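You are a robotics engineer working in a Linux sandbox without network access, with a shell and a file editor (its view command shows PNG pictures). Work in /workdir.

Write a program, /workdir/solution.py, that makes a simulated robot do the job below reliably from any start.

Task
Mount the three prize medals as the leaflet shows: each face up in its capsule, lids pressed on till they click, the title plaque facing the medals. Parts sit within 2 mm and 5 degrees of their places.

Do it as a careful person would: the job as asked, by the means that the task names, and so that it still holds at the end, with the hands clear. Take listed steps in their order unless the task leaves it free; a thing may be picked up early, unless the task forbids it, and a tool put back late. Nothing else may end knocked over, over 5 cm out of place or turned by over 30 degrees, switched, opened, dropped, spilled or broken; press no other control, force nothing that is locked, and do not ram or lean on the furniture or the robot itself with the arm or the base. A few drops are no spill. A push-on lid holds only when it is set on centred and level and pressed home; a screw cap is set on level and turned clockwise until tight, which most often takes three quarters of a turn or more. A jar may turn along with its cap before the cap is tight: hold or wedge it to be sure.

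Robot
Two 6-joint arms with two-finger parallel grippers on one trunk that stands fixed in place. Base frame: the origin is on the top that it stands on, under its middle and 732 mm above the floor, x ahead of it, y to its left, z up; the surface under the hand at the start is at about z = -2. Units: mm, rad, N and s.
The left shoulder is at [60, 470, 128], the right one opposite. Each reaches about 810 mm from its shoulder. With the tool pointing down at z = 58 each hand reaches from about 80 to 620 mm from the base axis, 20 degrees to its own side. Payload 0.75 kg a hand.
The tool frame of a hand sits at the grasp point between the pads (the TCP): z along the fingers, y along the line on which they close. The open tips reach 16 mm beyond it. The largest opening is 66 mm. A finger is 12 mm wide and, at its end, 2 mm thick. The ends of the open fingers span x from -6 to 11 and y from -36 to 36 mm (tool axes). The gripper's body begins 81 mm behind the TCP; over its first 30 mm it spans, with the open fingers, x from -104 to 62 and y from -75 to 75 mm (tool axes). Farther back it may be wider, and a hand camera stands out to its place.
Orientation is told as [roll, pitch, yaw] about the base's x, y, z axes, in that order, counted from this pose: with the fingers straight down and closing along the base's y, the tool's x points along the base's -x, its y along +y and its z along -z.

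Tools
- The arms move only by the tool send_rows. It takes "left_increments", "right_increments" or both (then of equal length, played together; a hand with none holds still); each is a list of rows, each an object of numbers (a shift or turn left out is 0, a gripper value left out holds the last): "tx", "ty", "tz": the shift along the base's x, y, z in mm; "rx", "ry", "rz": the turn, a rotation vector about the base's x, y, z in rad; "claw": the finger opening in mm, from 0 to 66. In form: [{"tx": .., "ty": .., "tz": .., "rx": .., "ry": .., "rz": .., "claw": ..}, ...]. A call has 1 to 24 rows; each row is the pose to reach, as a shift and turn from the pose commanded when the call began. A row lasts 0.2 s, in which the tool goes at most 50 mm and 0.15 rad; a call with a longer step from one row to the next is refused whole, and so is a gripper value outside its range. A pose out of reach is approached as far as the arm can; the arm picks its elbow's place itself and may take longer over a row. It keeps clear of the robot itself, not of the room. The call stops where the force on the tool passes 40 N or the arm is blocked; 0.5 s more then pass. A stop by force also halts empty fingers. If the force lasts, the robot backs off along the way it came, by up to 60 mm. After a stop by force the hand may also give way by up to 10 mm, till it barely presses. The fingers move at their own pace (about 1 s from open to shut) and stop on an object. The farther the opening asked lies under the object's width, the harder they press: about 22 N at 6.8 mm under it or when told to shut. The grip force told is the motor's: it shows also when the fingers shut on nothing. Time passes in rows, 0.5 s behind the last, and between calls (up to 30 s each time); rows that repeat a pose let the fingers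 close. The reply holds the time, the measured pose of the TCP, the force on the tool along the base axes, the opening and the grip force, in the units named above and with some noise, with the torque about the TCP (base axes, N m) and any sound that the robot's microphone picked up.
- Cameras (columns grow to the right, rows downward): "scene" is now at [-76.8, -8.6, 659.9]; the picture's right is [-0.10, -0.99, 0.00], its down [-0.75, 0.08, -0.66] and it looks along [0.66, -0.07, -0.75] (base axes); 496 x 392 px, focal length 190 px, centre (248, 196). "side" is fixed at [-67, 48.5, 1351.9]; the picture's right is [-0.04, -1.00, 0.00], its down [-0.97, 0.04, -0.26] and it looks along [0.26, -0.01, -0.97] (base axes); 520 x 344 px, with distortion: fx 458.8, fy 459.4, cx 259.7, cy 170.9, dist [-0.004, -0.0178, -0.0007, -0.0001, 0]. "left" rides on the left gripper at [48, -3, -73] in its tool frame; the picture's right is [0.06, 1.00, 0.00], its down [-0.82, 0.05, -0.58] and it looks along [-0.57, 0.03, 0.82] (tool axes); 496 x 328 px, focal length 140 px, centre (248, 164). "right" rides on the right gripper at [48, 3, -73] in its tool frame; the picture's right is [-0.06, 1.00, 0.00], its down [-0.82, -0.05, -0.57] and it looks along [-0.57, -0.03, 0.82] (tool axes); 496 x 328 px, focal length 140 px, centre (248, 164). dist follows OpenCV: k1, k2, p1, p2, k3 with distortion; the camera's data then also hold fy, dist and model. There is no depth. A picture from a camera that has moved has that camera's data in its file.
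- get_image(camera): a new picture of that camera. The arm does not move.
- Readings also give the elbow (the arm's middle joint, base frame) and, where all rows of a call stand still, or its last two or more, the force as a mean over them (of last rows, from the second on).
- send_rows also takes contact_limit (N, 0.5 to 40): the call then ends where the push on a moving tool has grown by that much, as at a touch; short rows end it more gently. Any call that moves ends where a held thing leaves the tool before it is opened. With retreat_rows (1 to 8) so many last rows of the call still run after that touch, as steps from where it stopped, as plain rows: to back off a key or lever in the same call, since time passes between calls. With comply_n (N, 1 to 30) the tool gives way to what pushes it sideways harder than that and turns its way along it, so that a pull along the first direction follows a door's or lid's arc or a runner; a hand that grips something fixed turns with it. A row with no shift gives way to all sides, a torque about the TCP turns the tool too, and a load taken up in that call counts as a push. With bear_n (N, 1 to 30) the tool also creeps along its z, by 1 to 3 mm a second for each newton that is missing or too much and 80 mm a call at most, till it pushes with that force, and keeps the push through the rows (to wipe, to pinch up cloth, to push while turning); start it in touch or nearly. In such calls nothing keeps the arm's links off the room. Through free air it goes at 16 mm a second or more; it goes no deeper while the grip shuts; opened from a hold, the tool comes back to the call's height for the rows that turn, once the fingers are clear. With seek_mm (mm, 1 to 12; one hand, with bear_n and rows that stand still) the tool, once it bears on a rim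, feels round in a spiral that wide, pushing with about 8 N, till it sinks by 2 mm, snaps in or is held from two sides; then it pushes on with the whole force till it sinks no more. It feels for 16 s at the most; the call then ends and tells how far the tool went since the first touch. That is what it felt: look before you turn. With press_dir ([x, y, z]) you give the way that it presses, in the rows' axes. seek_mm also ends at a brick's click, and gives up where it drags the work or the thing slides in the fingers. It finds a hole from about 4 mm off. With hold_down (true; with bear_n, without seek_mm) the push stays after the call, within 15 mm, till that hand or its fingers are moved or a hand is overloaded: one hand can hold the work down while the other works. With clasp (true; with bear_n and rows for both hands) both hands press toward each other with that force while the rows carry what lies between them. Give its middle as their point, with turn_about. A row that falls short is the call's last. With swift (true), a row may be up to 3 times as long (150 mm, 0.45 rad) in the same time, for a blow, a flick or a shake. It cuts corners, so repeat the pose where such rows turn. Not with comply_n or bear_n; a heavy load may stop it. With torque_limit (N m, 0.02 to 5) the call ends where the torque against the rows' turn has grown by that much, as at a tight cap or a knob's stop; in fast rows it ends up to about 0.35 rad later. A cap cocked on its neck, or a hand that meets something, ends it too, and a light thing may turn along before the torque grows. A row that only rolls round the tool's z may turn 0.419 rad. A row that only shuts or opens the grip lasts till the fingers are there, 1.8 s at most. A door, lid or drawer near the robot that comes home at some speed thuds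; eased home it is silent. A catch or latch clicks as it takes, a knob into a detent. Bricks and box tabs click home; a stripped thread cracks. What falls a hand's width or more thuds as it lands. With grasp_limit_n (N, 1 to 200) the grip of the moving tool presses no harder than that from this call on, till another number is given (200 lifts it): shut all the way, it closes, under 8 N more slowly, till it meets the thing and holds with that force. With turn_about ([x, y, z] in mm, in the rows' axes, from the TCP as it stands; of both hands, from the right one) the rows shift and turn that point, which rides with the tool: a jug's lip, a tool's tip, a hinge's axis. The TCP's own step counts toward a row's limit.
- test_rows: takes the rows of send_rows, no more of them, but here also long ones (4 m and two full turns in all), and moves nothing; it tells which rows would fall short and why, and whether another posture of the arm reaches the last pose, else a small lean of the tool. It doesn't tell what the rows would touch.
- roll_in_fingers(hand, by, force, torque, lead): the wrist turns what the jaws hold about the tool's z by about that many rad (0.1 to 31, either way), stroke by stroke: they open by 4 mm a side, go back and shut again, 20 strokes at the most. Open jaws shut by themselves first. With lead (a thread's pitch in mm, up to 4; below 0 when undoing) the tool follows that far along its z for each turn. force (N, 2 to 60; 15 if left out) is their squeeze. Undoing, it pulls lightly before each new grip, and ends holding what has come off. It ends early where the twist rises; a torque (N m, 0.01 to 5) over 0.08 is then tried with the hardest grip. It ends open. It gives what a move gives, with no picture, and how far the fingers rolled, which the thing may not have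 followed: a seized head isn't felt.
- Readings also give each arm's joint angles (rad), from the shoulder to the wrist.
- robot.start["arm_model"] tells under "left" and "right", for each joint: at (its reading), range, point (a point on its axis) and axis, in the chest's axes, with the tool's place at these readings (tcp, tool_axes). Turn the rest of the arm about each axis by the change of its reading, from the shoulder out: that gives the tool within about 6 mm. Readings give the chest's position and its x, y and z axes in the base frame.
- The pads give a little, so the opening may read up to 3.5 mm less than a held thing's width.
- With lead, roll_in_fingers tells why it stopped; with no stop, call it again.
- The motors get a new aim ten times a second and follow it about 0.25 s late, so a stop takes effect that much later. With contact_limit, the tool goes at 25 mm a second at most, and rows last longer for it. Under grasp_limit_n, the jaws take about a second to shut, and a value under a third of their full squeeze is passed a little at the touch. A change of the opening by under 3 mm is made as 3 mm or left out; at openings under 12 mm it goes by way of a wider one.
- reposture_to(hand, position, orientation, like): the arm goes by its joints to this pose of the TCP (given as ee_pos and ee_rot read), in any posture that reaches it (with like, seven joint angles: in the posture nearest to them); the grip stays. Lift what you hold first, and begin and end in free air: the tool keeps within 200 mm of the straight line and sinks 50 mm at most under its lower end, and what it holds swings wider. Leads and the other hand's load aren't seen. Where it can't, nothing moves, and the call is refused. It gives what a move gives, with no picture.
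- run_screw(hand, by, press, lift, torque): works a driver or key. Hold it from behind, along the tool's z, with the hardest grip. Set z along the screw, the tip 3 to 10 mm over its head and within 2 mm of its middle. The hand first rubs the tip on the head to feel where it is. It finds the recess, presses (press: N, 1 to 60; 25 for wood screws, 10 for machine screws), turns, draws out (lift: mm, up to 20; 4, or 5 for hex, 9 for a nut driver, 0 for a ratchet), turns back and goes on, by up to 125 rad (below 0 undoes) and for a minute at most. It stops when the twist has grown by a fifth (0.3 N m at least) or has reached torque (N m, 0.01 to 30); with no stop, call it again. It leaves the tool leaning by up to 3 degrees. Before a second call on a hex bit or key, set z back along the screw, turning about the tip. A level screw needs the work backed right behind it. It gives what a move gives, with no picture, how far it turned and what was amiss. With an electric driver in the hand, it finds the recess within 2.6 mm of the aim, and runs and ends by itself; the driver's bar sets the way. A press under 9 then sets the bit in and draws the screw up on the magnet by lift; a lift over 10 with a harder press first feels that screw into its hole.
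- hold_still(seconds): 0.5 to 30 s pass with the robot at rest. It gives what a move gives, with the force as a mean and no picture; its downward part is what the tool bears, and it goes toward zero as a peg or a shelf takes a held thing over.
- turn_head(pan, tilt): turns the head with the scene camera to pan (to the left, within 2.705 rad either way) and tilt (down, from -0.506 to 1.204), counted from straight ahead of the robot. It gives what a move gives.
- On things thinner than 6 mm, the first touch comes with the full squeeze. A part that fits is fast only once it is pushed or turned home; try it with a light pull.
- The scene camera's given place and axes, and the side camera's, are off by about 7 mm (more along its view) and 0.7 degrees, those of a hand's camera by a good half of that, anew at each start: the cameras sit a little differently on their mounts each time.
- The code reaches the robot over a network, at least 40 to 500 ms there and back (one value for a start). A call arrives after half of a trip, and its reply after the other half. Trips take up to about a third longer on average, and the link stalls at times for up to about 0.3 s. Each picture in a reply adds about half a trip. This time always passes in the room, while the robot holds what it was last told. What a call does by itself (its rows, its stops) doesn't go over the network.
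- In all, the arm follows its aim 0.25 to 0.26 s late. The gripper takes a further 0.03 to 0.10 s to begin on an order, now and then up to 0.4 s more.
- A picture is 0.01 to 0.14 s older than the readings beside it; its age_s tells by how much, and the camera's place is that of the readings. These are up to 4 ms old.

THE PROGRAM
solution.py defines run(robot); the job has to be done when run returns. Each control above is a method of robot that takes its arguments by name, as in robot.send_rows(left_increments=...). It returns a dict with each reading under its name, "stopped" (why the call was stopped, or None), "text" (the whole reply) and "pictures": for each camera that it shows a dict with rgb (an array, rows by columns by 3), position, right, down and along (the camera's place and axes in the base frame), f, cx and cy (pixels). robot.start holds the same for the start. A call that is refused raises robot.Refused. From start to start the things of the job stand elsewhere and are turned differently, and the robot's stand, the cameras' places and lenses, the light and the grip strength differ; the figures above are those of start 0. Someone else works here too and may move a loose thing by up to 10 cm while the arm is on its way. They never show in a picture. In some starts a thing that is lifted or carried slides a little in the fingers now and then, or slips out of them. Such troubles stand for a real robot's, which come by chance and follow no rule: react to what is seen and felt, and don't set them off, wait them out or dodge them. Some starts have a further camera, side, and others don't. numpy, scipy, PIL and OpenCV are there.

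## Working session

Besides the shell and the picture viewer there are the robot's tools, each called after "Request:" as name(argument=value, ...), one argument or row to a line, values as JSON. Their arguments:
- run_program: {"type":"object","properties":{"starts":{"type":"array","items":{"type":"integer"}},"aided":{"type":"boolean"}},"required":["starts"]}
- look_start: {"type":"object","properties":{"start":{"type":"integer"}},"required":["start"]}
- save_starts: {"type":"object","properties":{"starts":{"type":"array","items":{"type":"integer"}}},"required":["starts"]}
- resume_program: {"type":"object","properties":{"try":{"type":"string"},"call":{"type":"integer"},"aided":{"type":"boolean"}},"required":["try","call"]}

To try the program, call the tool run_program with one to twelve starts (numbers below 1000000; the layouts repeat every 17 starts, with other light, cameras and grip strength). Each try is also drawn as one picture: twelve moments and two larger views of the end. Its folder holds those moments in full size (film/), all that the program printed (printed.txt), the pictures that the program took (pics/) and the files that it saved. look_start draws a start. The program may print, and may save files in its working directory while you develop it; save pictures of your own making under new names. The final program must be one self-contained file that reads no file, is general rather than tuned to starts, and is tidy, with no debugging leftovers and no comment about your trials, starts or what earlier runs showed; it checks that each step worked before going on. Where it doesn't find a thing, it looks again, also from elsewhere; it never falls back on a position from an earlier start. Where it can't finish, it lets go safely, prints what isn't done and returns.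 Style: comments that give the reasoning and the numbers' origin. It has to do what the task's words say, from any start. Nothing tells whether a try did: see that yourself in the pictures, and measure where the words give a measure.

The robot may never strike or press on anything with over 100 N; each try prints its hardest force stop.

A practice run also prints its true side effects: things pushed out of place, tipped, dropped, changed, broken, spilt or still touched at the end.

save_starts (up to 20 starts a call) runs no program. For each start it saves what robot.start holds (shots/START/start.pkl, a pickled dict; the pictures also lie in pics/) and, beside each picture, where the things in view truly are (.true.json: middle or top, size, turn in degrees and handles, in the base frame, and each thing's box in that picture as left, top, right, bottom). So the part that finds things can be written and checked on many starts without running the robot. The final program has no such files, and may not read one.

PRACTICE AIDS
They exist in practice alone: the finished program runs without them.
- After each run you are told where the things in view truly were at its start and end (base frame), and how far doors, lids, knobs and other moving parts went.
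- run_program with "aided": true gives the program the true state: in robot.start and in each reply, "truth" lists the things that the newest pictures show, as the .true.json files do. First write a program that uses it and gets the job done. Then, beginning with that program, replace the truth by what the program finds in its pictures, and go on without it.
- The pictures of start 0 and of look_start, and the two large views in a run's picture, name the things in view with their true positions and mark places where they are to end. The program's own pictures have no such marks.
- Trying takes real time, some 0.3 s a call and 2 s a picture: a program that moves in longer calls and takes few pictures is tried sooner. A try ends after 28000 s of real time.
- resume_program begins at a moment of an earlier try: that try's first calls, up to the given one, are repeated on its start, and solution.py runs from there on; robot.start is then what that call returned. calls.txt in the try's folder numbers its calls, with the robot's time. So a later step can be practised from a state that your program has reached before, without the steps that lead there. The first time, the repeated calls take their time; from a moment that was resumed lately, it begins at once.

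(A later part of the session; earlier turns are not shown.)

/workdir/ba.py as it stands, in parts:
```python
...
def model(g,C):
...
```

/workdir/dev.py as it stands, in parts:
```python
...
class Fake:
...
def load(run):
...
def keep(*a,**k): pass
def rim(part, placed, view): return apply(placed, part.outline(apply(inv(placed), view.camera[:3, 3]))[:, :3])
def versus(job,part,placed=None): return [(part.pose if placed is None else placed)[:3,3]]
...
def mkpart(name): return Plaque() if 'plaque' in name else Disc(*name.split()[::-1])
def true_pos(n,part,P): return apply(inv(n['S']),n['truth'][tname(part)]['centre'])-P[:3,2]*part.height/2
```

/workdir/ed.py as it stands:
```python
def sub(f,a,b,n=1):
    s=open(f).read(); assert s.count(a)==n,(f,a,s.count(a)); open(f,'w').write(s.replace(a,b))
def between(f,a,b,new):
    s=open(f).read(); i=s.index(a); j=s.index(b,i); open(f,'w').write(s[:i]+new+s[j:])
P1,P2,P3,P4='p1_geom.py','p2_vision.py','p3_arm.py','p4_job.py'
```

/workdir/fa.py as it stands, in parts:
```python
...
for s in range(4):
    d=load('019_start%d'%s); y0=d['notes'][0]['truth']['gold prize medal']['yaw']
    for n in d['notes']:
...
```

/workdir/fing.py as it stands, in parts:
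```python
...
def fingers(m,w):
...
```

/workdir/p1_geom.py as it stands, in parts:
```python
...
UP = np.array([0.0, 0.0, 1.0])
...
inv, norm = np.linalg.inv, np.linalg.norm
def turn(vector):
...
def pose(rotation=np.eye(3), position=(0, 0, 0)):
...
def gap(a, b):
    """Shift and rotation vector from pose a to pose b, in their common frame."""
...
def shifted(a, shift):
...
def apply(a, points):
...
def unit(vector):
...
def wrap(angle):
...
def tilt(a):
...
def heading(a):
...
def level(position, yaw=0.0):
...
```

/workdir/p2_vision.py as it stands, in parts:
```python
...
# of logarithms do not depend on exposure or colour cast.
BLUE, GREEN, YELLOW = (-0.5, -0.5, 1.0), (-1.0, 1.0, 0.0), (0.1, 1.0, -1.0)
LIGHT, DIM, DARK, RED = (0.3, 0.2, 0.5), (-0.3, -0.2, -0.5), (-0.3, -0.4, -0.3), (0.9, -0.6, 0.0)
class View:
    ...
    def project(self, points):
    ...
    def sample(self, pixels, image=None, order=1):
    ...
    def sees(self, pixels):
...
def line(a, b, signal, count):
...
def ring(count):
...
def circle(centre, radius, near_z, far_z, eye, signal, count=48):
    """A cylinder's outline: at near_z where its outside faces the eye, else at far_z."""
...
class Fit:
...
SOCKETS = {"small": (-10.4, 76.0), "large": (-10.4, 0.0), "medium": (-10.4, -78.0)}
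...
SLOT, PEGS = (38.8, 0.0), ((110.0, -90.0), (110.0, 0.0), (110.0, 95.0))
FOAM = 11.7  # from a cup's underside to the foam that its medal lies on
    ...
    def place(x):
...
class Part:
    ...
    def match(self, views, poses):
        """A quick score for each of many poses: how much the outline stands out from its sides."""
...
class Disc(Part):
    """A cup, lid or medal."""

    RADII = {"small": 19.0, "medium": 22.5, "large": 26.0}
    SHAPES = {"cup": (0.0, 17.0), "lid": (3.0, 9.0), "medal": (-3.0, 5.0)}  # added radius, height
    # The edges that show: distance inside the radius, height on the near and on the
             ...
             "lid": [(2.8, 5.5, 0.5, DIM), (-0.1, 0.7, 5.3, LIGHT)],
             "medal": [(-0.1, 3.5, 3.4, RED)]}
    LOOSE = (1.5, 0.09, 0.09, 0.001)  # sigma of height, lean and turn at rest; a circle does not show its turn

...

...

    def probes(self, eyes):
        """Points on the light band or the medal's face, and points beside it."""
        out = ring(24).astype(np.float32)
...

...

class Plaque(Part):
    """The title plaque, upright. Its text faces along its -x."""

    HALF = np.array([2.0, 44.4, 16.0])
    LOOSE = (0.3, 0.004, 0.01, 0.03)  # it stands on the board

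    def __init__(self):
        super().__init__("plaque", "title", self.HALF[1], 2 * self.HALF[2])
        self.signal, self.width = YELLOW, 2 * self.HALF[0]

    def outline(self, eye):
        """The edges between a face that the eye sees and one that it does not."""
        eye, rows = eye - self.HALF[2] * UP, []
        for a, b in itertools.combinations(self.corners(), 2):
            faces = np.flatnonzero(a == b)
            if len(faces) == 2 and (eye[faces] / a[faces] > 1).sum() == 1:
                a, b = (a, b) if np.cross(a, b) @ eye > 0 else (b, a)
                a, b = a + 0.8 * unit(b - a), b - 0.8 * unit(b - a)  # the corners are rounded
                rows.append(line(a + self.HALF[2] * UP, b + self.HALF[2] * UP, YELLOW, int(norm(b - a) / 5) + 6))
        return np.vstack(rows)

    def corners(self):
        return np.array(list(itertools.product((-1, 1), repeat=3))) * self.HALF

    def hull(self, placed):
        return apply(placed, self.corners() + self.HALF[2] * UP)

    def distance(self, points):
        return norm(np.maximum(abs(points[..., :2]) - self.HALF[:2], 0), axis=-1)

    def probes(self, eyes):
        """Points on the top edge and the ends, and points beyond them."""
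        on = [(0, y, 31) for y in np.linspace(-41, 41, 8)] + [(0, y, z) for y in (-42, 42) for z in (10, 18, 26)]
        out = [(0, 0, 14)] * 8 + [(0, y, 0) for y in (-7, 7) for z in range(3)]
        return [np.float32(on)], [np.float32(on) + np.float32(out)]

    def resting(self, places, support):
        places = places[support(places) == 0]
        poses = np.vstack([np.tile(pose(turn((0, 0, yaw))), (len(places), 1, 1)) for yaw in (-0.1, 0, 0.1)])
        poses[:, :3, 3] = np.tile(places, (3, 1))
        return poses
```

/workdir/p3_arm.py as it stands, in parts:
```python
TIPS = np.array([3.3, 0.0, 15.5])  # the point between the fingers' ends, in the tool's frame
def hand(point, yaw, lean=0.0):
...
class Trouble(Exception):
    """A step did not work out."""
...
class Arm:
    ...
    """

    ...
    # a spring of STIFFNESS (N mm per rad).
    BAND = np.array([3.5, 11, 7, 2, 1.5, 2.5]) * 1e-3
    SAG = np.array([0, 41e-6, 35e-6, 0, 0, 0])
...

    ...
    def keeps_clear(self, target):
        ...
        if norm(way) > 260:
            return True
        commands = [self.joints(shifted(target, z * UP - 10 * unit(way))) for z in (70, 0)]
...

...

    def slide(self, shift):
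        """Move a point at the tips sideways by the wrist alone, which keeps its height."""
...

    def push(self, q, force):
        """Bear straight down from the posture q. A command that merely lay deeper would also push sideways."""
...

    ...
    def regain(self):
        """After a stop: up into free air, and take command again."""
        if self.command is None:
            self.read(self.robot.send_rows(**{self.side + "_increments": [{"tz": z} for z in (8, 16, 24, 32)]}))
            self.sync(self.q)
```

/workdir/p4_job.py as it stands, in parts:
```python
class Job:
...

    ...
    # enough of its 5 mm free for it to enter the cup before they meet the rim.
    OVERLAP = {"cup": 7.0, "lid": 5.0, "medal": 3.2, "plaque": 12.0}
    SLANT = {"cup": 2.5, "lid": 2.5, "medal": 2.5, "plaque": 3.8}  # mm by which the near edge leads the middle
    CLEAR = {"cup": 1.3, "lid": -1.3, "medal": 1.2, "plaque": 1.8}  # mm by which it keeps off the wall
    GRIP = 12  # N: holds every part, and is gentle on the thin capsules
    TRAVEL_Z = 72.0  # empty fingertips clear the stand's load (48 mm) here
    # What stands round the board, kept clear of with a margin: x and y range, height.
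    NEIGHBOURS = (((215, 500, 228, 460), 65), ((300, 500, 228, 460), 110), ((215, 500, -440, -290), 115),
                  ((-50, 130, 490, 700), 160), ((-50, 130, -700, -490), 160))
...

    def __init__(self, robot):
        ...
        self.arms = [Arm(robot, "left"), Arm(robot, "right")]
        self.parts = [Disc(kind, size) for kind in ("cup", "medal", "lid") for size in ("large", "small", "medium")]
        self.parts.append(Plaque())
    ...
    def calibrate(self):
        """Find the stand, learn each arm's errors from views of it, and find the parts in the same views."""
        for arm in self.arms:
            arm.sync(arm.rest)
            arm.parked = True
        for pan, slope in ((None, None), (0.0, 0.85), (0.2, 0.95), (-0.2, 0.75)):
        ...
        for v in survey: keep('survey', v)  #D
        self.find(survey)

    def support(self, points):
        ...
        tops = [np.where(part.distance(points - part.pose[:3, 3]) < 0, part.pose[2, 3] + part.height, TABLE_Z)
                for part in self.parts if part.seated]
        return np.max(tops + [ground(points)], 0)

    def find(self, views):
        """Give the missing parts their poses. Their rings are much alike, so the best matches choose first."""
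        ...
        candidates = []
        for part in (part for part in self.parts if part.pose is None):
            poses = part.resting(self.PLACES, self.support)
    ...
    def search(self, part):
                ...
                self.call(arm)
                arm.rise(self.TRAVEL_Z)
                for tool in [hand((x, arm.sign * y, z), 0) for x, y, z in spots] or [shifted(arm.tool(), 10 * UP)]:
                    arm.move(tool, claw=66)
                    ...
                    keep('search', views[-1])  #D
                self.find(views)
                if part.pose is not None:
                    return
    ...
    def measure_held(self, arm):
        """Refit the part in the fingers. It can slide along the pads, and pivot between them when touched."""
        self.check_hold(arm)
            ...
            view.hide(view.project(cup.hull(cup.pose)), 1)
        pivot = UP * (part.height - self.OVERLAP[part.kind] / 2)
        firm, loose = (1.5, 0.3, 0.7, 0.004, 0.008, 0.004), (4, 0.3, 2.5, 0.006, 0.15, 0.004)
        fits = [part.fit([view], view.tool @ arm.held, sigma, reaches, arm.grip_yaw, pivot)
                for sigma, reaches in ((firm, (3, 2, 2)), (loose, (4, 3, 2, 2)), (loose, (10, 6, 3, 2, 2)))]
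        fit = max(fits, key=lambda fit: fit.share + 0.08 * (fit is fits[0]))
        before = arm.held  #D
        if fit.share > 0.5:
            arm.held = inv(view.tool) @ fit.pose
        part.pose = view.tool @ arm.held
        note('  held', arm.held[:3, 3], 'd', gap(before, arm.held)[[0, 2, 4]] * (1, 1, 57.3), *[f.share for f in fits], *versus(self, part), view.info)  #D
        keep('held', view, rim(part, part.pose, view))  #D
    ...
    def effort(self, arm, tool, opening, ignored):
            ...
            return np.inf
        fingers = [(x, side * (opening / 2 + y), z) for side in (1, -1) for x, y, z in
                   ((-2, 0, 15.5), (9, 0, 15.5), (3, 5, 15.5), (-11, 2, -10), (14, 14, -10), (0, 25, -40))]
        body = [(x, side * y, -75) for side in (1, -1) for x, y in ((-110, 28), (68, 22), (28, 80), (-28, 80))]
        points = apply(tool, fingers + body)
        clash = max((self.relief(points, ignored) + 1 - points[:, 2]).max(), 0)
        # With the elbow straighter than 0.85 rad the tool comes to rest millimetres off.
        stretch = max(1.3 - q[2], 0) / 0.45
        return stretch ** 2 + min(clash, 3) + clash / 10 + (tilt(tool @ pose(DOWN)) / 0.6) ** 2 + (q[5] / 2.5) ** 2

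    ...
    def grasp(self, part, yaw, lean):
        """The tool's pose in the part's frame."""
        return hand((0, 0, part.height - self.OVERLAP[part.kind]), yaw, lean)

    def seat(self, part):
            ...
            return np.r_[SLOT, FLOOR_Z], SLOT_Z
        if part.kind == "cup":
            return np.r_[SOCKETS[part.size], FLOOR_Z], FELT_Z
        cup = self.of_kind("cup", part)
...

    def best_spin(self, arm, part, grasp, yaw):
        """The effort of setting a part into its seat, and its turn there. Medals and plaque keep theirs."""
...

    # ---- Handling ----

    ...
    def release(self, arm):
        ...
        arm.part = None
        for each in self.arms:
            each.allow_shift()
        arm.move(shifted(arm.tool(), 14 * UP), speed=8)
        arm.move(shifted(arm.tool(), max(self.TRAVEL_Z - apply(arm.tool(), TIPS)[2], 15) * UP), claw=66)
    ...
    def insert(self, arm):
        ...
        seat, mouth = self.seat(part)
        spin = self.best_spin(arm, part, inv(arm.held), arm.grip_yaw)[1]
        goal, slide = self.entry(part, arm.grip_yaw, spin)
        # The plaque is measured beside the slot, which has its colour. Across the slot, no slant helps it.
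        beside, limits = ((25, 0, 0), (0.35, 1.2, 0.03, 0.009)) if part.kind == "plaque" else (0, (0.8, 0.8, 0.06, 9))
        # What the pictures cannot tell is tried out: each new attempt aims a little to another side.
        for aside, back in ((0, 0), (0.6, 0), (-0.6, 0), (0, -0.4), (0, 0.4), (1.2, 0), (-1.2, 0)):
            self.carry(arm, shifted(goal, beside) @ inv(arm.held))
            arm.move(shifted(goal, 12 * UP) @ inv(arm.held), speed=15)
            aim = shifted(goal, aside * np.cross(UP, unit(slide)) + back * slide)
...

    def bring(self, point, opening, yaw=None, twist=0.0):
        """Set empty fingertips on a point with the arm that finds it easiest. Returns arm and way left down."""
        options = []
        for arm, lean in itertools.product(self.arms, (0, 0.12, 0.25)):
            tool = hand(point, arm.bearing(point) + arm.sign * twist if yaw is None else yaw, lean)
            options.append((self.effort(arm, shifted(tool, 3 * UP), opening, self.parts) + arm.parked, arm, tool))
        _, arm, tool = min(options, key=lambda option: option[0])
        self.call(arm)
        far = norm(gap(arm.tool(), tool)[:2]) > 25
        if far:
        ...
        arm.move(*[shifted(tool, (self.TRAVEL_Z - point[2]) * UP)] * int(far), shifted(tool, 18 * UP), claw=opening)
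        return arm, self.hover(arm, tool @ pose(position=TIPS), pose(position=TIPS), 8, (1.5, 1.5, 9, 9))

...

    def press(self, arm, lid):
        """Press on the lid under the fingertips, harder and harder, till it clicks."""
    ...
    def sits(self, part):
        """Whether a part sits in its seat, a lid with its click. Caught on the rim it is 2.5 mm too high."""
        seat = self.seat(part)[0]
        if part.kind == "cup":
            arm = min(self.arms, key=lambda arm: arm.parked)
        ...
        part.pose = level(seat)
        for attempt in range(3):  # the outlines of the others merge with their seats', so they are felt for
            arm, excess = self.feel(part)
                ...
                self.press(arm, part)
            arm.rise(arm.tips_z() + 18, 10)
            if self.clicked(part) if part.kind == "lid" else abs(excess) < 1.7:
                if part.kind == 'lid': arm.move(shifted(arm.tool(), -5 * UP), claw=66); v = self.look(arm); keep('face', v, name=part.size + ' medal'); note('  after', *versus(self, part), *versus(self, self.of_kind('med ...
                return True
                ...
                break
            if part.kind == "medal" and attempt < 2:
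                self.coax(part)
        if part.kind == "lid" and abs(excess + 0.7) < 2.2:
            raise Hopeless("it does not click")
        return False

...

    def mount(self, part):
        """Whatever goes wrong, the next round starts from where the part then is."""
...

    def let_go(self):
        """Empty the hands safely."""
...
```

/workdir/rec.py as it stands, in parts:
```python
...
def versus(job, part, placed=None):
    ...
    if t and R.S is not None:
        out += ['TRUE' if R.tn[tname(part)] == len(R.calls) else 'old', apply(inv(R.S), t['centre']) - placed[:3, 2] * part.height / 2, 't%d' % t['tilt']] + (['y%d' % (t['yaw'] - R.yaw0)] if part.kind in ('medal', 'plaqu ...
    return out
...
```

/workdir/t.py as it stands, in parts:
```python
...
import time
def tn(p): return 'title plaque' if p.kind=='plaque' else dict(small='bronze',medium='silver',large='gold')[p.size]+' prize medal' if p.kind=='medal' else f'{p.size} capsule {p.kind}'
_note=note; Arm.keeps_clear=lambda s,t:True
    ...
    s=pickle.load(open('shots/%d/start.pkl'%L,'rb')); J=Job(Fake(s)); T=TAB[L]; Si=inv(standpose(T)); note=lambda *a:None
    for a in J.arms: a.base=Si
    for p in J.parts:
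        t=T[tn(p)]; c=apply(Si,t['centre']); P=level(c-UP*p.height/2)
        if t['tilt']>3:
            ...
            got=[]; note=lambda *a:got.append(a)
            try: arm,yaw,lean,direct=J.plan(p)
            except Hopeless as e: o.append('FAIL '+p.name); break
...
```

```bash
cd /workdir && mkdir -p old/v3 && cp p*.py old/v3/ && cat > e.py <<'E'
from ed import *
sub(P2,"BLUE, GREEN, YELLOW = (-0.5, -0.5, 1.0), (-1.0, 1.0, 0.0), (0.1, 1.0, -1.0)","BLUE, GREEN, GOLD = (-0.5, -0.5, 1.0), (-1.0, 1.0, 0.0), (1.0, 0.0, -0.7)")
sub(P2,'''    """A cup, lid or medal."""''','''    """A cup, a medal, a lid, or the closed capsule that they make."""''')
sub(P2,'''"medal": (-3.0, 5.0)}  # added radius, height''','''"medal": (-3.0, 5.0), "capsule": (3.0, 19.5)}''')
sub(P2,'''    SHAPES = {''','''    # What each kind adds to that radius, and its height.
    SHAPES = {''')
sub(P2,'''             "medal": [(-0.1, 3.5, 3.4, RED)]}''','''             "medal": [(-0.1, 3.5, 3.4, RED)],
             "capsule": [(5.7, 16.5, 16.0, DIM), (-0.1, 11.2, 15.8, LIGHT)]}''')
sub(P2,'''    def probes(self, eyes):
        """Points on the light band''','''    def in_fingers(self, view, placed, yaw, pivot):
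        """The pose of the held part, or None. It can slide along the pads, and pivot between them when touched."""
        firm, loose = (1.5, 0.3, 0.7, 0.004, 0.008, 0.004), (4, 0.3, 2.5, 0.006, 0.15, 0.004)
        fits = [self.fit([view], placed, sigma, reaches, yaw, pivot)
                for sigma, reaches in ((firm, (3, 2, 2)), (loose, (4, 3, 2, 2)), (loose, (10, 6, 3, 2, 2)))]
        fit = max(fits, key=lambda fit: fit.share + 0.08 * (fit is fits[0]))
        return fit.pose if fit.share > 0.5 else None

    def probes(self, eyes):
        """Points on the light band''')
s=open(P2).read(); s=s[:s.index('class Plaque(Part):')]+'''class Plaque(Part):
    """The title plaque, upright. Its text faces along its -x. Only its top face is sure to stand out."""

    HALF = np.array([2.0, 44.4, 16.0])
    END = 43.7  # where the top face seems to end, its edges being rounded
    LOOSE = (0.3, 0.004, 0.01, 0.03)  # it stands on something level

    def __init__(self):
        super().__init__("plaque", "title", self.HALF[1], 2 * self.HALF[2])
        self.signal, self.width = GOLD, 2 * self.HALF[0]

    def outline(self, eye):
        x, y = self.HALF[:2]
        return np.vstack([line((s * x, -s * y, self.height), (s * x, s * y, self.height), GOLD, 16) for s in (1, -1)])

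    def ends(self, view, placed):
        """Where the gold ends on the line along the top face, by the step between the 5 mm on either side."""
        along = np.arange(-80, 80.1, 0.25)
        pixels = view.project(apply(placed, along[:, None] * (0, 1, 0) + self.height * UP))
        step = np.convolve(np.log(view.sample(pixels) + 10) @ GOLD, np.repeat((1, 0, -1), (20, 1, 20)) / 20, "same")
        step *= view.sees(pixels) * (abs(abs(along) - self.END) < 25)
        ends = [(-side * step * (side * along > 0)).argmax() for side in (-1, 1)]
        return along[ends] if abs(step[ends]).min() > 0.15 else None

    def fit(self, views, guess, sigma, reaches):
        """Its sides give its place across and its turn, its ends its place along."""
        fit = super().fit(views, guess, sigma, reaches)
        middles = [ends.mean() for ends in (self.ends(view, fit.pose) for view in views)
                   if ends is not None and abs(ends[1] - ends[0] - 2 * self.END) < 6]
        if middles:
            fit.pose = fit.pose @ pose(position=(0, np.mean(middles), 0))
        else:
            fit.share = 0
        return fit

    def in_fingers(self, view, placed, yaw, pivot):
        """Slide and pivot the held plaque till its ends lie on the rays along which they are seen."""
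        true = np.array([-self.END, self.END])
        for _ in range(3):
            ends, eye = self.ends(view, placed), apply(inv(placed), view.camera[:3, 3])
            if ends is None:
                return None
            lever = pivot[2] - self.height - true * (eye[1] - ends) / (eye[2] - self.height)
            slide, angle = np.linalg.solve(np.c_[(1, 1), lever], ends - true)
            placed = placed @ pose(turn((angle, 0, 0)), pivot + (0, slide, 0)) @ pose(position=-pivot)
        return placed

    def hull(self, placed):
        return apply(placed, np.array(list(itertools.product((-1, 1), (-1, 1), (0, 2)))) * self.HALF)

    def distance(self, points):
        return norm(np.maximum(abs(points[..., :2]) - self.HALF[:2], 0), axis=-1)

    def probes(self, eyes):
        """Points on the top face, and points over it and beyond its ends."""
        on = [(0, y, 31) for y in np.linspace(-41, 41, 8)] + [(0, y, 31) for y in (-42, -40, 40, 42)]
        out = [(0, 0, 14)] * 8 + [(0, y, 0) for y in (-8, -8, 8, 8)]
        return [np.float32(on)], [np.float32(on) + np.float32(out)]

    def resting(self, places, support):
        """Upright on board or table, away from their edges, which have its colour."""
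        heights = support(places[:, None] + ring(8) * 12)
        places = (places + heights[:, :1] * UP)[(np.ptp(heights, axis=1) == 0) & (heights[:, 0] <= 0)]
        poses = np.vstack([np.tile(pose(turn((0, 0, yaw))), (len(places), 1, 1)) for yaw in (-0.1, 0, 0.1)])
        poses[:, :3, 3] = np.tile(places, (3, 1))
        return poses


def fine_detail(image):
    return cv2.GaussianBlur(image, None, 0.8) - cv2.GaussianBlur(image, None, 3)


def engraving(size):
    """A medal's engraving at each whole degree of turn, 40 px to its radius, with its top (+x) up.

    As close pictures show it: dots 12 degrees apart at 0.78 of the radius but for a
    gap at the top, and a word at 0.47 of the radius over the middle and under it.
    """
    face = np.zeros((400, 400), np.float32)
    for angle in np.radians(np.arange(30, 331, 12)):
        cv2.circle(face, (round(199.5 + 156 * np.sin(angle)), round(199.5 - 156 * np.cos(angle))), 9, 1, -1)
    rank, height = {"large": ("FIRST", 38), "medium": ("SECOND", 28), "small": ("THIRD", 34)}[size]
    for word, row, width, height in ((rank, 106, 154, height), ("FAIR", 295, 126, 38)):
        text = cv2.putText(np.zeros((80, 400), np.uint8), word, (5, 60), cv2.FONT_HERSHEY_TRIPLEX, 2, 255, 5)
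        x, y, w, h = cv2.boundingRect(text)
        face[row - height // 2:row + height // 2, 200 - width // 2:200 + width // 2] = (
            cv2.resize(text[y:y + h, x:x + w], (width, height)) / 255)
    face = fine_detail(cv2.resize(face, (80, 80), interpolation=cv2.INTER_AREA))
    face *= np.hypot(*np.mgrid[-39.5:40, -39.5:40]) < 34
    faces = np.array([cv2.warpAffine(face, cv2.getRotationMatrix2D((39.5, 39.5), degrees, 1), (80, 80),
                                     flags=cv2.INTER_CUBIC).ravel() for degrees in range(360)])
    return unit(faces - faces.mean(0))  # what is the same at every turn tells nothing


def turn_scores(view, medal):
    """How well a dark engraving matches a level medal at each whole degree of turn, within 4 px of its place."""
    grid = np.mgrid[43.5:-44:-1, 43.5:-44:-1, 0:1].reshape(3, 88, 88).transpose(1, 2, 0) * medal.radius / 40
    pixels = view.project(grid + medal.pose[:3, 3] + medal.height * UP)
    image = fine_detail(np.log(np.maximum(view.sample(pixels, order=cv2.INTER_CUBIC).sum(2), 0) + 30))
    image = np.tanh(image / (3 * image[24:64, 24:64].std() + 1e-3)) * view.sees(pixels) / 20  # tames the glints
    windows = np.lib.stride_tricks.sliding_window_view(image, (80, 80)).reshape(-1, 6400)
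    return (-windows @ engraving(medal.size).T).max(0)
'''; open(P2,'w').write(s)

# arm
between(P3,'    def slide(self, shift):','    def push(','''    def slide(self, shift, twist=0.0):
        """Move the tips sideways and turn them about the vertical by the wrist alone, which keeps their height."""
        tool, jacobian = self.model.jacobian(self.q)
        jacobian[:3] += np.cross(jacobian[3:].T, tool[:3, :3] @ TIPS).T
        step = np.linalg.solve(jacobian[[0, 1, 5], 3:], np.r_[(shift @ self.frame(self.state)[:3, :3])[:2], twist])
        step = np.r_[0, 0, 0, step + np.clip(step / 0.004, -1, 1) * self.BAND[3:]]
        self.send([self.command + step * share for share in (0.5, 1, 1)])

''')
sub(P3,'''            self.read(self.robot.send_rows(**{self.side + "_increments": [{"tz": z} for z in (8, 16, 24, 32)]}))
            self.sync(self.q)''','''            self.read(self.robot.send_rows(**{self.side + "_increments": [{"tz": z} for z in (8, 16, 24, 32)]}))
        self.sync(self.q)''')
sub(P3,'''"""After a stop: up into free air, and take command again."""''','''"""A stop resets the commands of both arms. Take command again; the arm that was stopped first rises."""''')
sub(P3,"BAND = np.array([3.5, 11, 7, 2, 1.5, 2.5])","BAND = np.array([4.3, 10.5, 7.5, 2.2, 1.7, 4])")

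# job
sub(P4,'''    OVERLAP = {"cup": 7.0, "lid": 5.0, "medal": 3.2, "plaque": 12.0}
    SLANT = {"cup": 2.5, "lid": 2.5, "medal": 2.5, "plaque": 3.8}  # mm by which the near edge leads the middle
    CLEAR = {"cup": 1.3, "lid": -1.3, "medal": 1.2, "plaque": 1.8}  # mm by which it keeps off the wall
''','''    OVERLAP = {"cup": 7.0, "lid": 5.0, "medal": 3.2, "capsule": 6.5, "plaque": 12.0}
    # As a part enters its seat: by how many mm one edge leads the middle, and keeps off the wall.
    SLANT = {"cup": 2.5, "lid": 2.5, "medal": 2.5, "capsule": 2.8, "plaque": 5.0}
    CLEAR = {"cup": 1.3, "lid": -1.3, "medal": 1.2, "capsule": 1.3, "plaque": 4.0}
''')
sub(P4,'''for kind in ("cup", "medal", "lid") for size in ("large", "small", "medium")]''','''for kind in ("cup", "medal", "lid", "capsule")
                      for size in ("large", "small", "medium")]''')
sub(P4,"        self.find(survey)\n","        self.find(survey, [part for part in self.parts if part.kind != \"capsule\"])\n")
sub(P4,"    def find(self, views):","    def find(self, views, parts):")
sub(P4,"for part in (part for part in self.parts if part.pose is None):","for part in parts:")
sub(P4,"                self.find(views)\n","""                self.find(views, [other for other in self.parts if other is part or
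                                  other.pose is None and not other.seated and other.kind != "capsule"])
""")
sub(P4,"for part in self.parts if part.seated]\n        return np.max(tops","for part in self.known() if part.seated]\n        return np.max(tops")
between(P4,'        pivot = UP * (part.height','        part.pose = view.tool @ arm.held\n        note(\'  held','''        pivot = UP * (part.height - self.OVERLAP[part.kind] / 2)
        placed = part.in_fingers(view, view.tool @ arm.held, arm.grip_yaw, pivot)
        before = arm.held  #D
        if placed is not None:
            arm.held = inv(view.tool) @ placed
''')
sub(P4,"*[f.share for f in fits], ","placed is not None, ")
sub(P4,'"""Refit the part in the fingers. It can slide along the pads, and pivot between them when touched."""','"""Refit the part in the fingers."""')
sub(P4,"(((215, 500, 228, 460), 65), ((300, 500, 228, 460), 110), ((215, 500, -440, -290), 115),","(((210, 500, 223, 465), 70), ((300, 500, 223, 465), 115), ((210, 500, -445, -285), 120),")
between(P4,"        fingers = [(x, side * (opening / 2 + y), z)","        points = apply(tool, fingers + body)",'''        fingers = [(x, side * (opening / 2 + y), z) for side in (1, -1) for x, y, z in
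                   ((-2, 0, 15.5), (9, 0, 15.5), (3, 5, 15.5), (-11, 2, -10), (14, 14, -10), (-15, 25, -40),
                    (15, 25, -40), (-20, 42, -60), (0, 42, -60), (20, 42, -60))]
        body = [(x, side * y, -75) for side in (1, -1) for x, y in
                ((-110, 28), (-70, 28), (68, 22), (28, 80), (0, 80), (-28, 80))]
''')
sub(P4,"min(clash, 3) + clash / 10 +","min(clash, 3) + clash / 2 +")
sub(P4,'''        """The tool's pose in the part's frame."""
        return hand((0, 0, part.height - self.OVERLAP[part.kind]), yaw, lean)''','''        """The tool's pose in the part's frame. It leans about the middle of what the pads cover."""
        half = self.OVERLAP[part.kind] / 2
        return hand((0, 0, part.height - half), yaw, lean) @ pose(position=half * UP)''')
sub(P4,'''        if part.kind == "cup":
            return np.r_[SOCKETS''','''        if part.kind in ("cup", "capsule"):
            return np.r_[SOCKETS''')
between(P4,"    def best_spin(","    # ---- Handling",'''    def best_entry(self, arm, part, grasp, yaw):
        """The least effort of setting a part into its seat, with the yaw and spin for that entry.

        Medals and plaque keep their turn. The plaque may go in with either end first.
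        """
        facing = arm.bearing(self.seat(part)[0]) - yaw
        ways = {"medal": [(yaw, 0.0)], "plaque": [(yaw, 0.0), (yaw + np.pi, 0.0)]}.get(
            part.kind, [(yaw, facing + spin) for spin in (0, -0.5, 0.5)])
        ignored = [other for other in self.parts if other.size == part.size]
        return min((self.effort(arm, shifted(self.entry(part, *way)[0], -5 * UP) @ grasp, part.width + 6, ignored), *way)
                   for way in ways)

    def plan(self, part, failed):
        """Choose arm, yaw and lean of the grasp, unlike the failed ones, and whether it goes straight to the seat."""
        options = []
        detour = {"medal": 4.0, "plaque": np.inf}.get(part.kind, 1.0)
        if tilt(part.pose) < 0.05 and norm(part.pose[:2, 3] - (-128, 0)) < 110:
            detour += 3  # it lies where both arms reach it already
        for arm in self.arms:
            bearing = arm.bearing(part.pose[:3, 3]) - heading(part.pose)
            yaws = bearing + np.arange(-7, 8) * 0.25 if isinstance(part, Disc) else [-arm.sign * np.pi / 2]
            for lean in (-0.25, 0.0, 0.12, 0.25, 0.37) + (-0.5, 0.6, 0.8, 1.0, 1.15) * bool(tilt(part.pose) > 0.2):
                onward = None
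                for yaw in yaws:
                    grasp = self.grasp(part, yaw, lean)
                    cost = self.effort(arm, part.pose @ grasp, self.opening(part), [part])
                    if cost == np.inf:
                        continue
                    cost += sum(other is arm and norm(gap(tool, part.pose @ grasp)[3:]) < 0.3 for other, tool in failed)
                    if onward is None or part.kind == "medal":
                        onward = self.best_entry(arm, part, grasp, yaw)[0]
                    options += [(cost + onward + (lean / 0.45) ** 2, arm, yaw, lean, True),
                                (cost + detour + 0.2 + (lean / 0.9) ** 2, arm, yaw, lean, False)]
        for cost, arm, yaw, lean, direct in sorted(options, key=lambda option: option[0]):
            if cost < 12 and arm.keeps_clear(part.pose @ self.grasp(part, yaw, lean)):
                note('PLAN', part.name, cost, arm.side, 'yaw', (yaw + heading(part.pose)) * 57.3, 'lean', lean, 'direct', direct)  #D
                return arm, yaw, lean, direct
        raise Hopeless("neither hand can take it")

''')
sub(P4,'''        spin = self.best_spin(arm, part, inv(arm.held), arm.grip_yaw)[1]
        goal, slide = self.entry(part, arm.grip_yaw, spin)
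''','')
sub(P4,'''            self.carry(arm, shifted(goal, beside) @ inv(arm.held))
''','''            _, yaw, spin = self.best_entry(arm, part, inv(arm.held), arm.grip_yaw)
            self.carry(arm, shifted(self.entry(part, yaw, spin)[0], beside) @ inv(arm.held))
            _, yaw, spin = self.best_entry(arm, part, inv(arm.held), arm.grip_yaw)  # now that it is measured anew
            goal, slide = self.entry(part, yaw, spin)
''')
sub(P4,"(0.35, 1.2, 0.03, 0.009)","(0.4, 2.0, 0.04, 0.012)")
sub(P4,'''    def bring(self, point, opening, yaw=None, twist=0.0):
        """Set empty fingertips on a point with the arm that finds it easiest. Returns arm and way left down."""
        options = []
        for arm, lean in itertools.product(self.arms, (0, 0.12, 0.25)):
            tool = hand(point, arm.bearing(point) + arm.sign * twist if yaw is None else yaw, lean)
            options.append((self.effort(arm, shifted(tool, 3 * UP), opening, self.parts) + arm.parked, arm, tool))
        _, arm, tool = min(options, key=lambda option: option[0])
        self.call(arm)
''','''    def easiest(self, point, opening, yaw=None, twist=0.0):
        """The arm that gets its empty fingertips to a point most easily, and its tool's pose there."""
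        options = []
        for arm, lean in itertools.product(self.arms, (0, 0.12, 0.25)):
            tool = hand(point, arm.bearing(point) + arm.sign * twist if yaw is None else yaw, lean)
            options.append((self.effort(arm, shifted(tool, 3 * UP), opening, self.parts) + arm.parked / 2, arm, tool))
        return min(options, key=lambda option: option[0])[1:]

    def bring(self, point, opening, yaw=None, twist=0.0, within=1.5):
        """Hold empty fingertips over a point. Returns the arm and the way left down."""
        arm, tool = self.easiest(point, opening, yaw, twist)
        self.call(arm)
''')
sub(P4,"8, (1.5, 1.5, 9, 9))","8, (within, within, 9, 9))")
sub(P4,'''    def press(self, arm, lid):''','''    def centre(self, plaque):
        """Push at the plaque from both ends, so that it drops in if one end rests on the slot's."""
        for side in (1, -1):
            # With the plaque home, the shut fingers' sloping backs touch it from 51 mm off the middle.
            arm, left = self.bring(np.array([SLOT[0], side * 85.0, 38.0]), 0, 0.0, within=2.5)
            arm.sink(left)
            arm.move(shifted(arm.tool(), (SLOT[0], side * 48.0, 38.0) - apply(arm.tool(), TIPS)), speed=4)
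            arm.move(shifted(arm.tool(), (0, side * 12, 0)), speed=8)
            arm.rise(self.TRAVEL_Z)
            self.touched()
            note('  centred', *versus(self, plaque))  #D

    def read_turn(self, capsule):
        """By how much the medal in a seated capsule is turned, or None if it cannot be read.

        From straight above, the polished face mirrors the black hand and hides its engraving.
        """
        medal, scores = Disc("medal", capsule.size), np.zeros(360)
        medal.pose = level(capsule.pose[:3, 3] + FOAM * UP)
        arm = self.easiest(medal.pose[:3, 3], 66)[0]
        self.call(arm)
        arm.rise(self.TRAVEL_Z)
        for ahead, aside, height, lean in ((40, 50, 22, 0), (45, 80, 22, 0), (50, 0, 22, 0), (45, 20, 22, -0.3), (30, 55, 22, 0.5), (20, 70, 22, 0.75)):
            tool = hand(medal.pose[:3, 3] + (ahead, arm.sign * aside, height), 0, lean)
            while 3 < self.effort(arm, shifted(tool, -8 * UP), 66, []) < np.inf and tool[2, 3] < 100:
                tool = shifted(tool, 5 * UP)
            if self.effort(arm, tool, 66, []) > 5:
                continue
            arm.move(tool, claw=66)
            view = self.look(arm)
            one = turn_scores(view, medal)
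            scores += np.maximum(one, 0) ** 3
            note('  face', (one.argmax() + 180) % 360 - 180, one.max(), np.roll(one, -one.argmax())[6:-5].max(), *versus(self, medal)); keep('face', view, name=medal.name, fit=medal.pose)  #D
        best = scores.argmax()
        return wrap(np.radians(best)) if scores[best] > 0.35 ** 3 else None

    def straighten(self, capsule):
        """Grip, release and lid each turn a medal by some degrees. Turn its capsule back in the socket."""
        for _ in range(9):
            angle = self.read_turn(capsule)
            if angle is None or abs(angle) < np.radians(2.5):  # half of what the task allows
                return
            top = capsule.pose[:3, 3] + (capsule.height - self.OVERLAP["lid"]) * UP
            arm, left = self.bring(top, 66, 0.0, within=0.9)
            arm.sink(left)
            arm.grip(0, 6)
            note('  turn', angle * 57.3, arm.width, arm.tips_z() - top[2], *versus(self, capsule))  #D
            arm.slide(np.zeros(3), np.clip(-angle, -0.6, 0.6))
            arm.grip(66)
            arm.rise(50, 8)
            self.touched()
            if not self.stands(capsule):
                capsule.pose = None
                raise Trouble("it has left its socket")

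    def stands(self, part):
        """Whether a cup or capsule is seen to stand level in its socket."""
        seat = self.seat(part)[0]
        arm = min(self.arms, key=lambda arm: arm.parked)
        arm.rise(self.TRAVEL_Z)
        if norm(arm.tool()[:2, 3] - seat[:2]) > 25:
            arm, tool = self.easiest(np.r_[seat[:2], self.TRAVEL_Z], 66)
            self.call(arm)
            arm.move(tool, claw=66)
        view = self.look(arm)
        fit = part.fit([view], level(seat), (1.5, 1.5, *part.LOOSE), (4, 2, 2))
        note('  verify', fit.share, fit.x[:3], *versus(self, part, fit.pose), view.info)  #D
        keep('verify', view, rim(part, fit.pose, view), name=part.name)  #D
        part.pose = part.fit([view], level(seat), (0.6, 0.6, 0.3, 0.002, 0.002, 0.001), (2, 2)).pose
        return fit.share > 0.5 and tilt(fit.pose) < 0.07 and norm(fit.x[:3]) < 2.5

    def touched(self):
        for arm in self.arms:
            arm.allow_shift()

    def press(self, arm, lid):''')
sub(P4,'''        for each in self.arms:
            each.allow_shift()
''','''        self.touched()
''',2)
between(P4,'''        seat = self.seat(part)[0]
        if part.kind == "cup":''',"        for attempt in range(3):  # the outlines",'''        if part.kind in ("cup", "capsule"):
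            if not self.stands(part):
                return False
            if part.kind == "capsule":
                self.straighten(part)
            return True
        part.pose = level(self.seat(part)[0])
''')
between(P4,"                if part.kind == 'lid': arm.move","                return True","")
sub(P4,'''            if part.kind == "medal" and attempt < 2:
                self.coax(part)
''','''            if part.kind == "medal" and attempt < 2:
                self.coax(part)
            if part.kind == "plaque" and attempt < 2:
                self.centre(part)
''')
sub(P4,'''        for arm in self.arms:
            arm.regain()
            if arm.part:''','''        if any(arm.command is None for arm in self.arms):
            for arm in sorted(self.arms, key=lambda arm: arm.command is not None):
                arm.regain()
        for arm in self.arms:
            if arm.part:''')
between(P4,"    def mount(self, part):","    def let_go(self):",'''    def close_up(self, capsule):
        """Once its lid has clicked, the three parts are one."""
        for part in self.parts:
            if part.size == capsule.size:
                part.pose = None
        capsule.pose, capsule.fell = level(self.seat(capsule)[0]), True

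    def mount(self, part):
        """Whatever goes wrong, the next round starts from where the part then is."""
        self.clicks = sum(arm.clicks for arm in self.arms)
        failed, refusals = [], 0
        for _ in range(24):
            try:
                arm = self.recover()
                if arm and refusals == 2:  # a fresh grasp may do better
                    refusals = 0
                    self.put_down(arm)
                elif arm:
                    refusals += 1
                    self.insert(arm)
                elif part.pose is None:
                    self.search(part)
                    part.fell = False
                elif norm(part.pose[:2, 3] - self.seat(part)[0][:2]) < 12 and part.fell:
                    part.seated = self.sits(part)
                    if part.seated:
                        if part.kind == "lid":
                            self.close_up(self.of_kind("capsule", part))
                        return
                    part.pose = None
                elif part.fell:
                    part.pose = None
                else:
                    arm, yaw, lean, direct = self.plan(part, failed)
                    failed.append((arm, part.pose @ self.grasp(part, yaw, lean)))
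                    self.pick(arm, part, yaw, lean)
                    failed, refusals = [], 0
                    if not direct:
                        self.put_down(arm)
            except (Trouble, self.robot.Refused) as trouble:
                note('TROUBLE', part.name, repr(trouble))  #D
                continue
        raise Hopeless("every try has failed")

''')
sub(P4,'''            arm.rise(arm.tips_z() + 18, 10)
''','''            arm.rise(arm.tips_z() + 18, 10)
''')
sub(P4,'''        arm.rise(self.TRAVEL_Z)
        if norm(arm.tool()[:2, 3] - seat[:2]) > 25:''','''        arm.rise(self.TRAVEL_Z)
        if norm(arm.tool()[:2, 3] - seat[:2]) > 25 or arm.width < 60:''')
sub('rec.py',"else f'{p.size} capsule {p.kind}'","else f'{p.size} capsule {p.kind}'.replace('capsule capsule', 'capsule cup')")
sub('rec.py',"placed[:3, 2] * part.height / 2,","placed[:3, 2] * (8.5 if part.kind == 'capsule' else part.height / 2),")
sub('dev.py',"else f'{p.size} capsule {p.kind}'","else f'{p.size} capsule {p.kind}'.replace('capsule capsule', 'capsule cup')")
sub('dev.py',"P[:3,2]*part.height/2","P[:3,2]*(8.5 if part.kind == 'capsule' else part.height / 2)")
sub('t.py',"J.plan(p)","J.plan(p,[])")
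sub('t.py',"    for a in J.arms: a.base=Si\n","    for a in J.arms: a.base=Si\n    J.parts=[p for p in J.parts if p.kind!='capsule']\n")
E
python3 e.py && cat > t2.py <<'E'
exec(open('dev.py').read())
np.set_printoptions(precision=1)
for s in range(4):
    d=load('019_start%d'%s); P=Plaque(); print('start',s)
    J=Job(Fake(d['start'])); _n=note
    note=lambda *a: _n(*a) if 'plaque' in a[1] else None
    J.find([n['v'] for n in d['notes'] if n['tag']=='survey'],J.parts[-1:]); note=_n
    for n in d['notes']:
        v=n['v']; G=n['poses']['title plaque']
        if n['tag']=='face':
            C=Disc('capsule',n['name'].split()[0]); f=C.fit([v],level(np.r_[SOCKETS[C.size],16]),(1.5,1.5,*C.LOOSE),(4,2,2)); print('  caps',f.pose[:3,3]-true_pos(n,C,f.pose),'t %.1f %.2f'%(tilt(f.pose)*57.3,f.share))
        if G is None: continue
        if n['tag'] in('measure','pre') and norm(v.tool[:2,3]-(133,215))<15 and norm(G[:2,3]-(133,215))<15:
            f=P.fit([v],G,(4,4,*P.LOOSE),(8,4,2,2)); print(' ',n['n'],f.pose[:3,3]-true_pos(n,P,f.pose),'%.2f'%f.share,end='')
        if n['tag']=='held' and n['held'][0][0]=='title plaque':
            G=P.in_fingers(v,G,0,UP*26); print('\n ',n['n'],n['tag'],G[:3,3]-true_pos(n,P,G),'t %.1f'%(tilt(G)*57.3),n['truth']['title plaque']['tilt'],end='')
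    print()
E
python3 t2.py; python3 t.py 2 3 4
```

```text
start 0
  caps [-0.4  0.1 -0.8] t 4.1 0.83
  caps [-0.2  0.5 -0.3] t 3.4 0.95
  caps [-0.1 -0.4 -0.8] t 4.8 0.85
  425 [-0.5  0.1 -0.7] 0.69  428 [-0.6  0.3 -0.4] 0.56  430 [-0.1  0.4 -0.5] 0.502 lc:L-32/0(0.0) sc:L-46/0(0.0) mc:L-11/57>(3.6) mc:R86/0(0.0) lm:R70/0(0.0) sm:L-53/7(0.5) mm:L-60/7(0.3) ll:R-36/0(0.6) sl:R44/7(0.7) ml:R133/0(0.7) tp:L-90/0(0.3) 9s
3 lc:L-48/0(0.0) sc:L-19/66>(4.1) sc:L-86/0(0.0) mc:L-32/7(0.3) lm:R62/0(0.1) sm:L-60/0(0.3) mm:L-68/7(0.3) ll:R31/0(0.3) sl:R50/7(0.8) ml:R-41/0(0.6) tp:L-90/0(0.2) 9s
4 lc:L-49/0(0.0) sc:L25/14(1.6) mc:L-36/7(0.6) lm:R65/0(0.0) sm:L-55/7(0.9) mm:L-63/7(0.6) ll:R39/0(0.0) sl:R54/7(0.5) ml:R127/0(0.4) tp:L-90/0(0.3) 7sTraceback (most recent call last):
  File "/workdir/t2.py", line 16, in <module>
    G=P.in_fingers(v,G,0,UP*26); print('\n ',n['n'],n['tag'],G[:3,3]-true_pos(n,P,G),'t %.1f'%(tilt(G)*57.3),n['truth']['title plaque']['tilt'],end='')
                                                             ~^^^^^^
TypeError: 'NoneType' object is not subscriptable
```

```bash
cd /workdir && cat ba4.py | head -40; cat > t3.py <<'E'
exec(open('dev.py').read())
np.set_printoptions(precision=1)
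for s in range(4):
    d=load('019_start%d'%s); P=Plaque(); J=Job(Fake(d['start'])); V=[n['v'] for n in d['notes'] if n['tag']=='survey']
    poses=P.resting(J.PLACES,J.support); sc=P.match(V,poses)
    for k in range(4):
        g=poses[sc.argmax()]; near=sorted((v for v in V if v.sees(v.project(g[None,:3,3]))[0]),key=lambda v:norm(v.camera[:3,3]-g[:3,3]))[:3]
        f=P.fit(near,g,(4,4,*P.LOOSE),(3,2,2)); print(s,g[:3,3],'%.2f %.2f %.2f'%(sc.max(),f.strength,f.share),[P.ends(v,f.pose) for v in near]); sc[norm(poses[:,:2,3]-g[:2,3],axis=1)<20]=0
E
python3 t3.py
```

```text
exec(open('dev.py').read())
import sys
kind=sys.argv[1]; items=[]
for r in sys.argv[2:]:
    d=load(r); cnt=0
    for n in d['notes']:
        v=n['v']
        if n['tag']=='pre': pre=n; cnt=0
        if n['tag']=='held' and n['held'] and kind in n['held'][0][0]:
            name=n['held'][0][0]; cnt+=1
            if cnt>4: continue
            p=mkpart(name); P=v.tool@inv(pre['v'].tool)@pre['poses'][name]; P=pose(P[:3,:3],true_pos(n,p,P))
            if abs(tilt(P)*57.3-n['truth'][tname(p)]['tilt'])>2: continue
            if cnt>1 and kind=='lid':
                c=mkpart(name.replace('lid','cup')); v.hide(v.project(c.hull(n['poses'][c.name])),2)
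            items.append((v,p,P,.5 if cnt>1 else 1.))
        elif n['tag'] in('measure','pre'):
            for name,P in n['poses'].items():
                if kind in name and P is not None and tilt(P)<.08 and P[2,3]<12 and norm(P[:3,3]-v.camera[:3,3])<190:
                    p=mkpart(name); P=level(true_pos(n,p,np.eye(4)))
                    if n['truth'][tname(p)]['tilt']<2 and v.sees(v.project(P[None,:3,3]))[0]: items.append((v,p,P,.8))
print(len(items))
E0={'lid':[(2.4,6.5,0.,DIM),(0.2,0.,5.5,LIGHT)]}.get(kind,Disc.EDGES[kind]); m=3*len(E0); N=len(items)
def edges(x): return [(e[0]+x[3*i],e[1]+x[3*i+1],e[2]+x[3*i+2],e[3]) for i,e in enumerate(E0)]
x=np.zeros(m+3*N); sig=np.r_[np.full(m,3.),np.repeat([it[3] for it in items],3)]
for it,reach in enumerate((3,2,2,2,2)):
    J=[];O=[];W=[];G=[]
    for k,(v,p,P,s) in enumerate(items):
        def pts(x):
            p.edges=edges(x); Q=shifted(P,x[m+3*k:m+3*k+3]); rows=p.outline(apply(inv(Q),v.camera[:3,3])); return v.project(apply(Q,rows[:,:3])),rows,Q
        u,rows,Q=pts(x); t=unit(v.project(apply(Q,rows[:,:3]+.1*rows[:,3:6]))-u); nn=np.c_[t[:,1],-t[:,0]]; ok=v.sees(u)
        if ok.sum()<10: continue
        o,s_=v.find_edges(u,nn,rows[:,6:],reach); j=np.zeros((len(u),len(x)))
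        for i in list(range(m))+list(range(m+3*k,m+3*k+3)):
            y=x.copy(); y[i]+=1e-4; j[:,i]=((pts(y)[0]-u)*nn).sum(1)*1e4
        j[abs(j).max(1)>20]=0
        J.append(j[ok]);O.append(o[ok]);W.append(s_[ok]>.025);G.append((abs(o[ok])<.8)&W[-1])
    J,O,W=np.vstack(J),np.concatenate(O),np.concatenate(W); dx=np.zeros(len(x))
    for w in (2,1,.6,.6):
        ww=W/(1+((O-J@dx)/w)**2)**2/.25; H=(J.T*ww)@J+np.diag(1/sig**2); dx=np.linalg.solve(H,(J.T*ww)@O-x/sig**2)
0 [220. 370. -14.] 0.15 0.07 0.00 [None, None, None]
0 [ 220.  -127.5  -14. ] 0.13 0.04 0.00 [None, None, None]
0 [ 220. -105.  -14.] 0.11 0.04 0.00 [None, None, None]
0 [ 220.  -147.5  -14. ] 0.11 0.05 0.00 [None, None, None]
1 [132.5 215.    0. ] 0.19 0.12 0.00 [array([-32.8,  42.8]), None, array([-45.5,  34.8])]
1 [ 217.5 -147.5  -14. ] 0.13 0.05 0.00 [None, None, None]
1 [ 217.5 -170.   -14. ] 0.13 0.05 0.00 [None, None, None]
1 [ 215.  -127.5  -14. ] 0.12 0.04 0.00 [None, None, None]
2 [132.5 215.    0. ] 0.19 0.12 0.62 [None, None, array([-43.8,  43.8])]
2 [ 210. -155.  -14.] 0.13 0.02 0.00 [None, None, None]
2 [ 212.5 -177.5  -14. ] 0.13 0.03 0.00 [None, None, None]
2 [ 212.5 -135.   -14. ] 0.13 0.04 0.00 [None, None, None]
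3 [132.5 212.5   0. ] 0.17 0.09 0.00 [None, None, array([-41.5,  38.8])]
3 [ 235.  -132.5  -14. ] 0.13 0.04 0.00 [None, None, None]
3 [202.5 357.5 -14. ] 0.12 0.05 0.00 [None, None]
3 [187.5 300.  -14. ] 0.12 0.04 0.00 [None, None, None]
```

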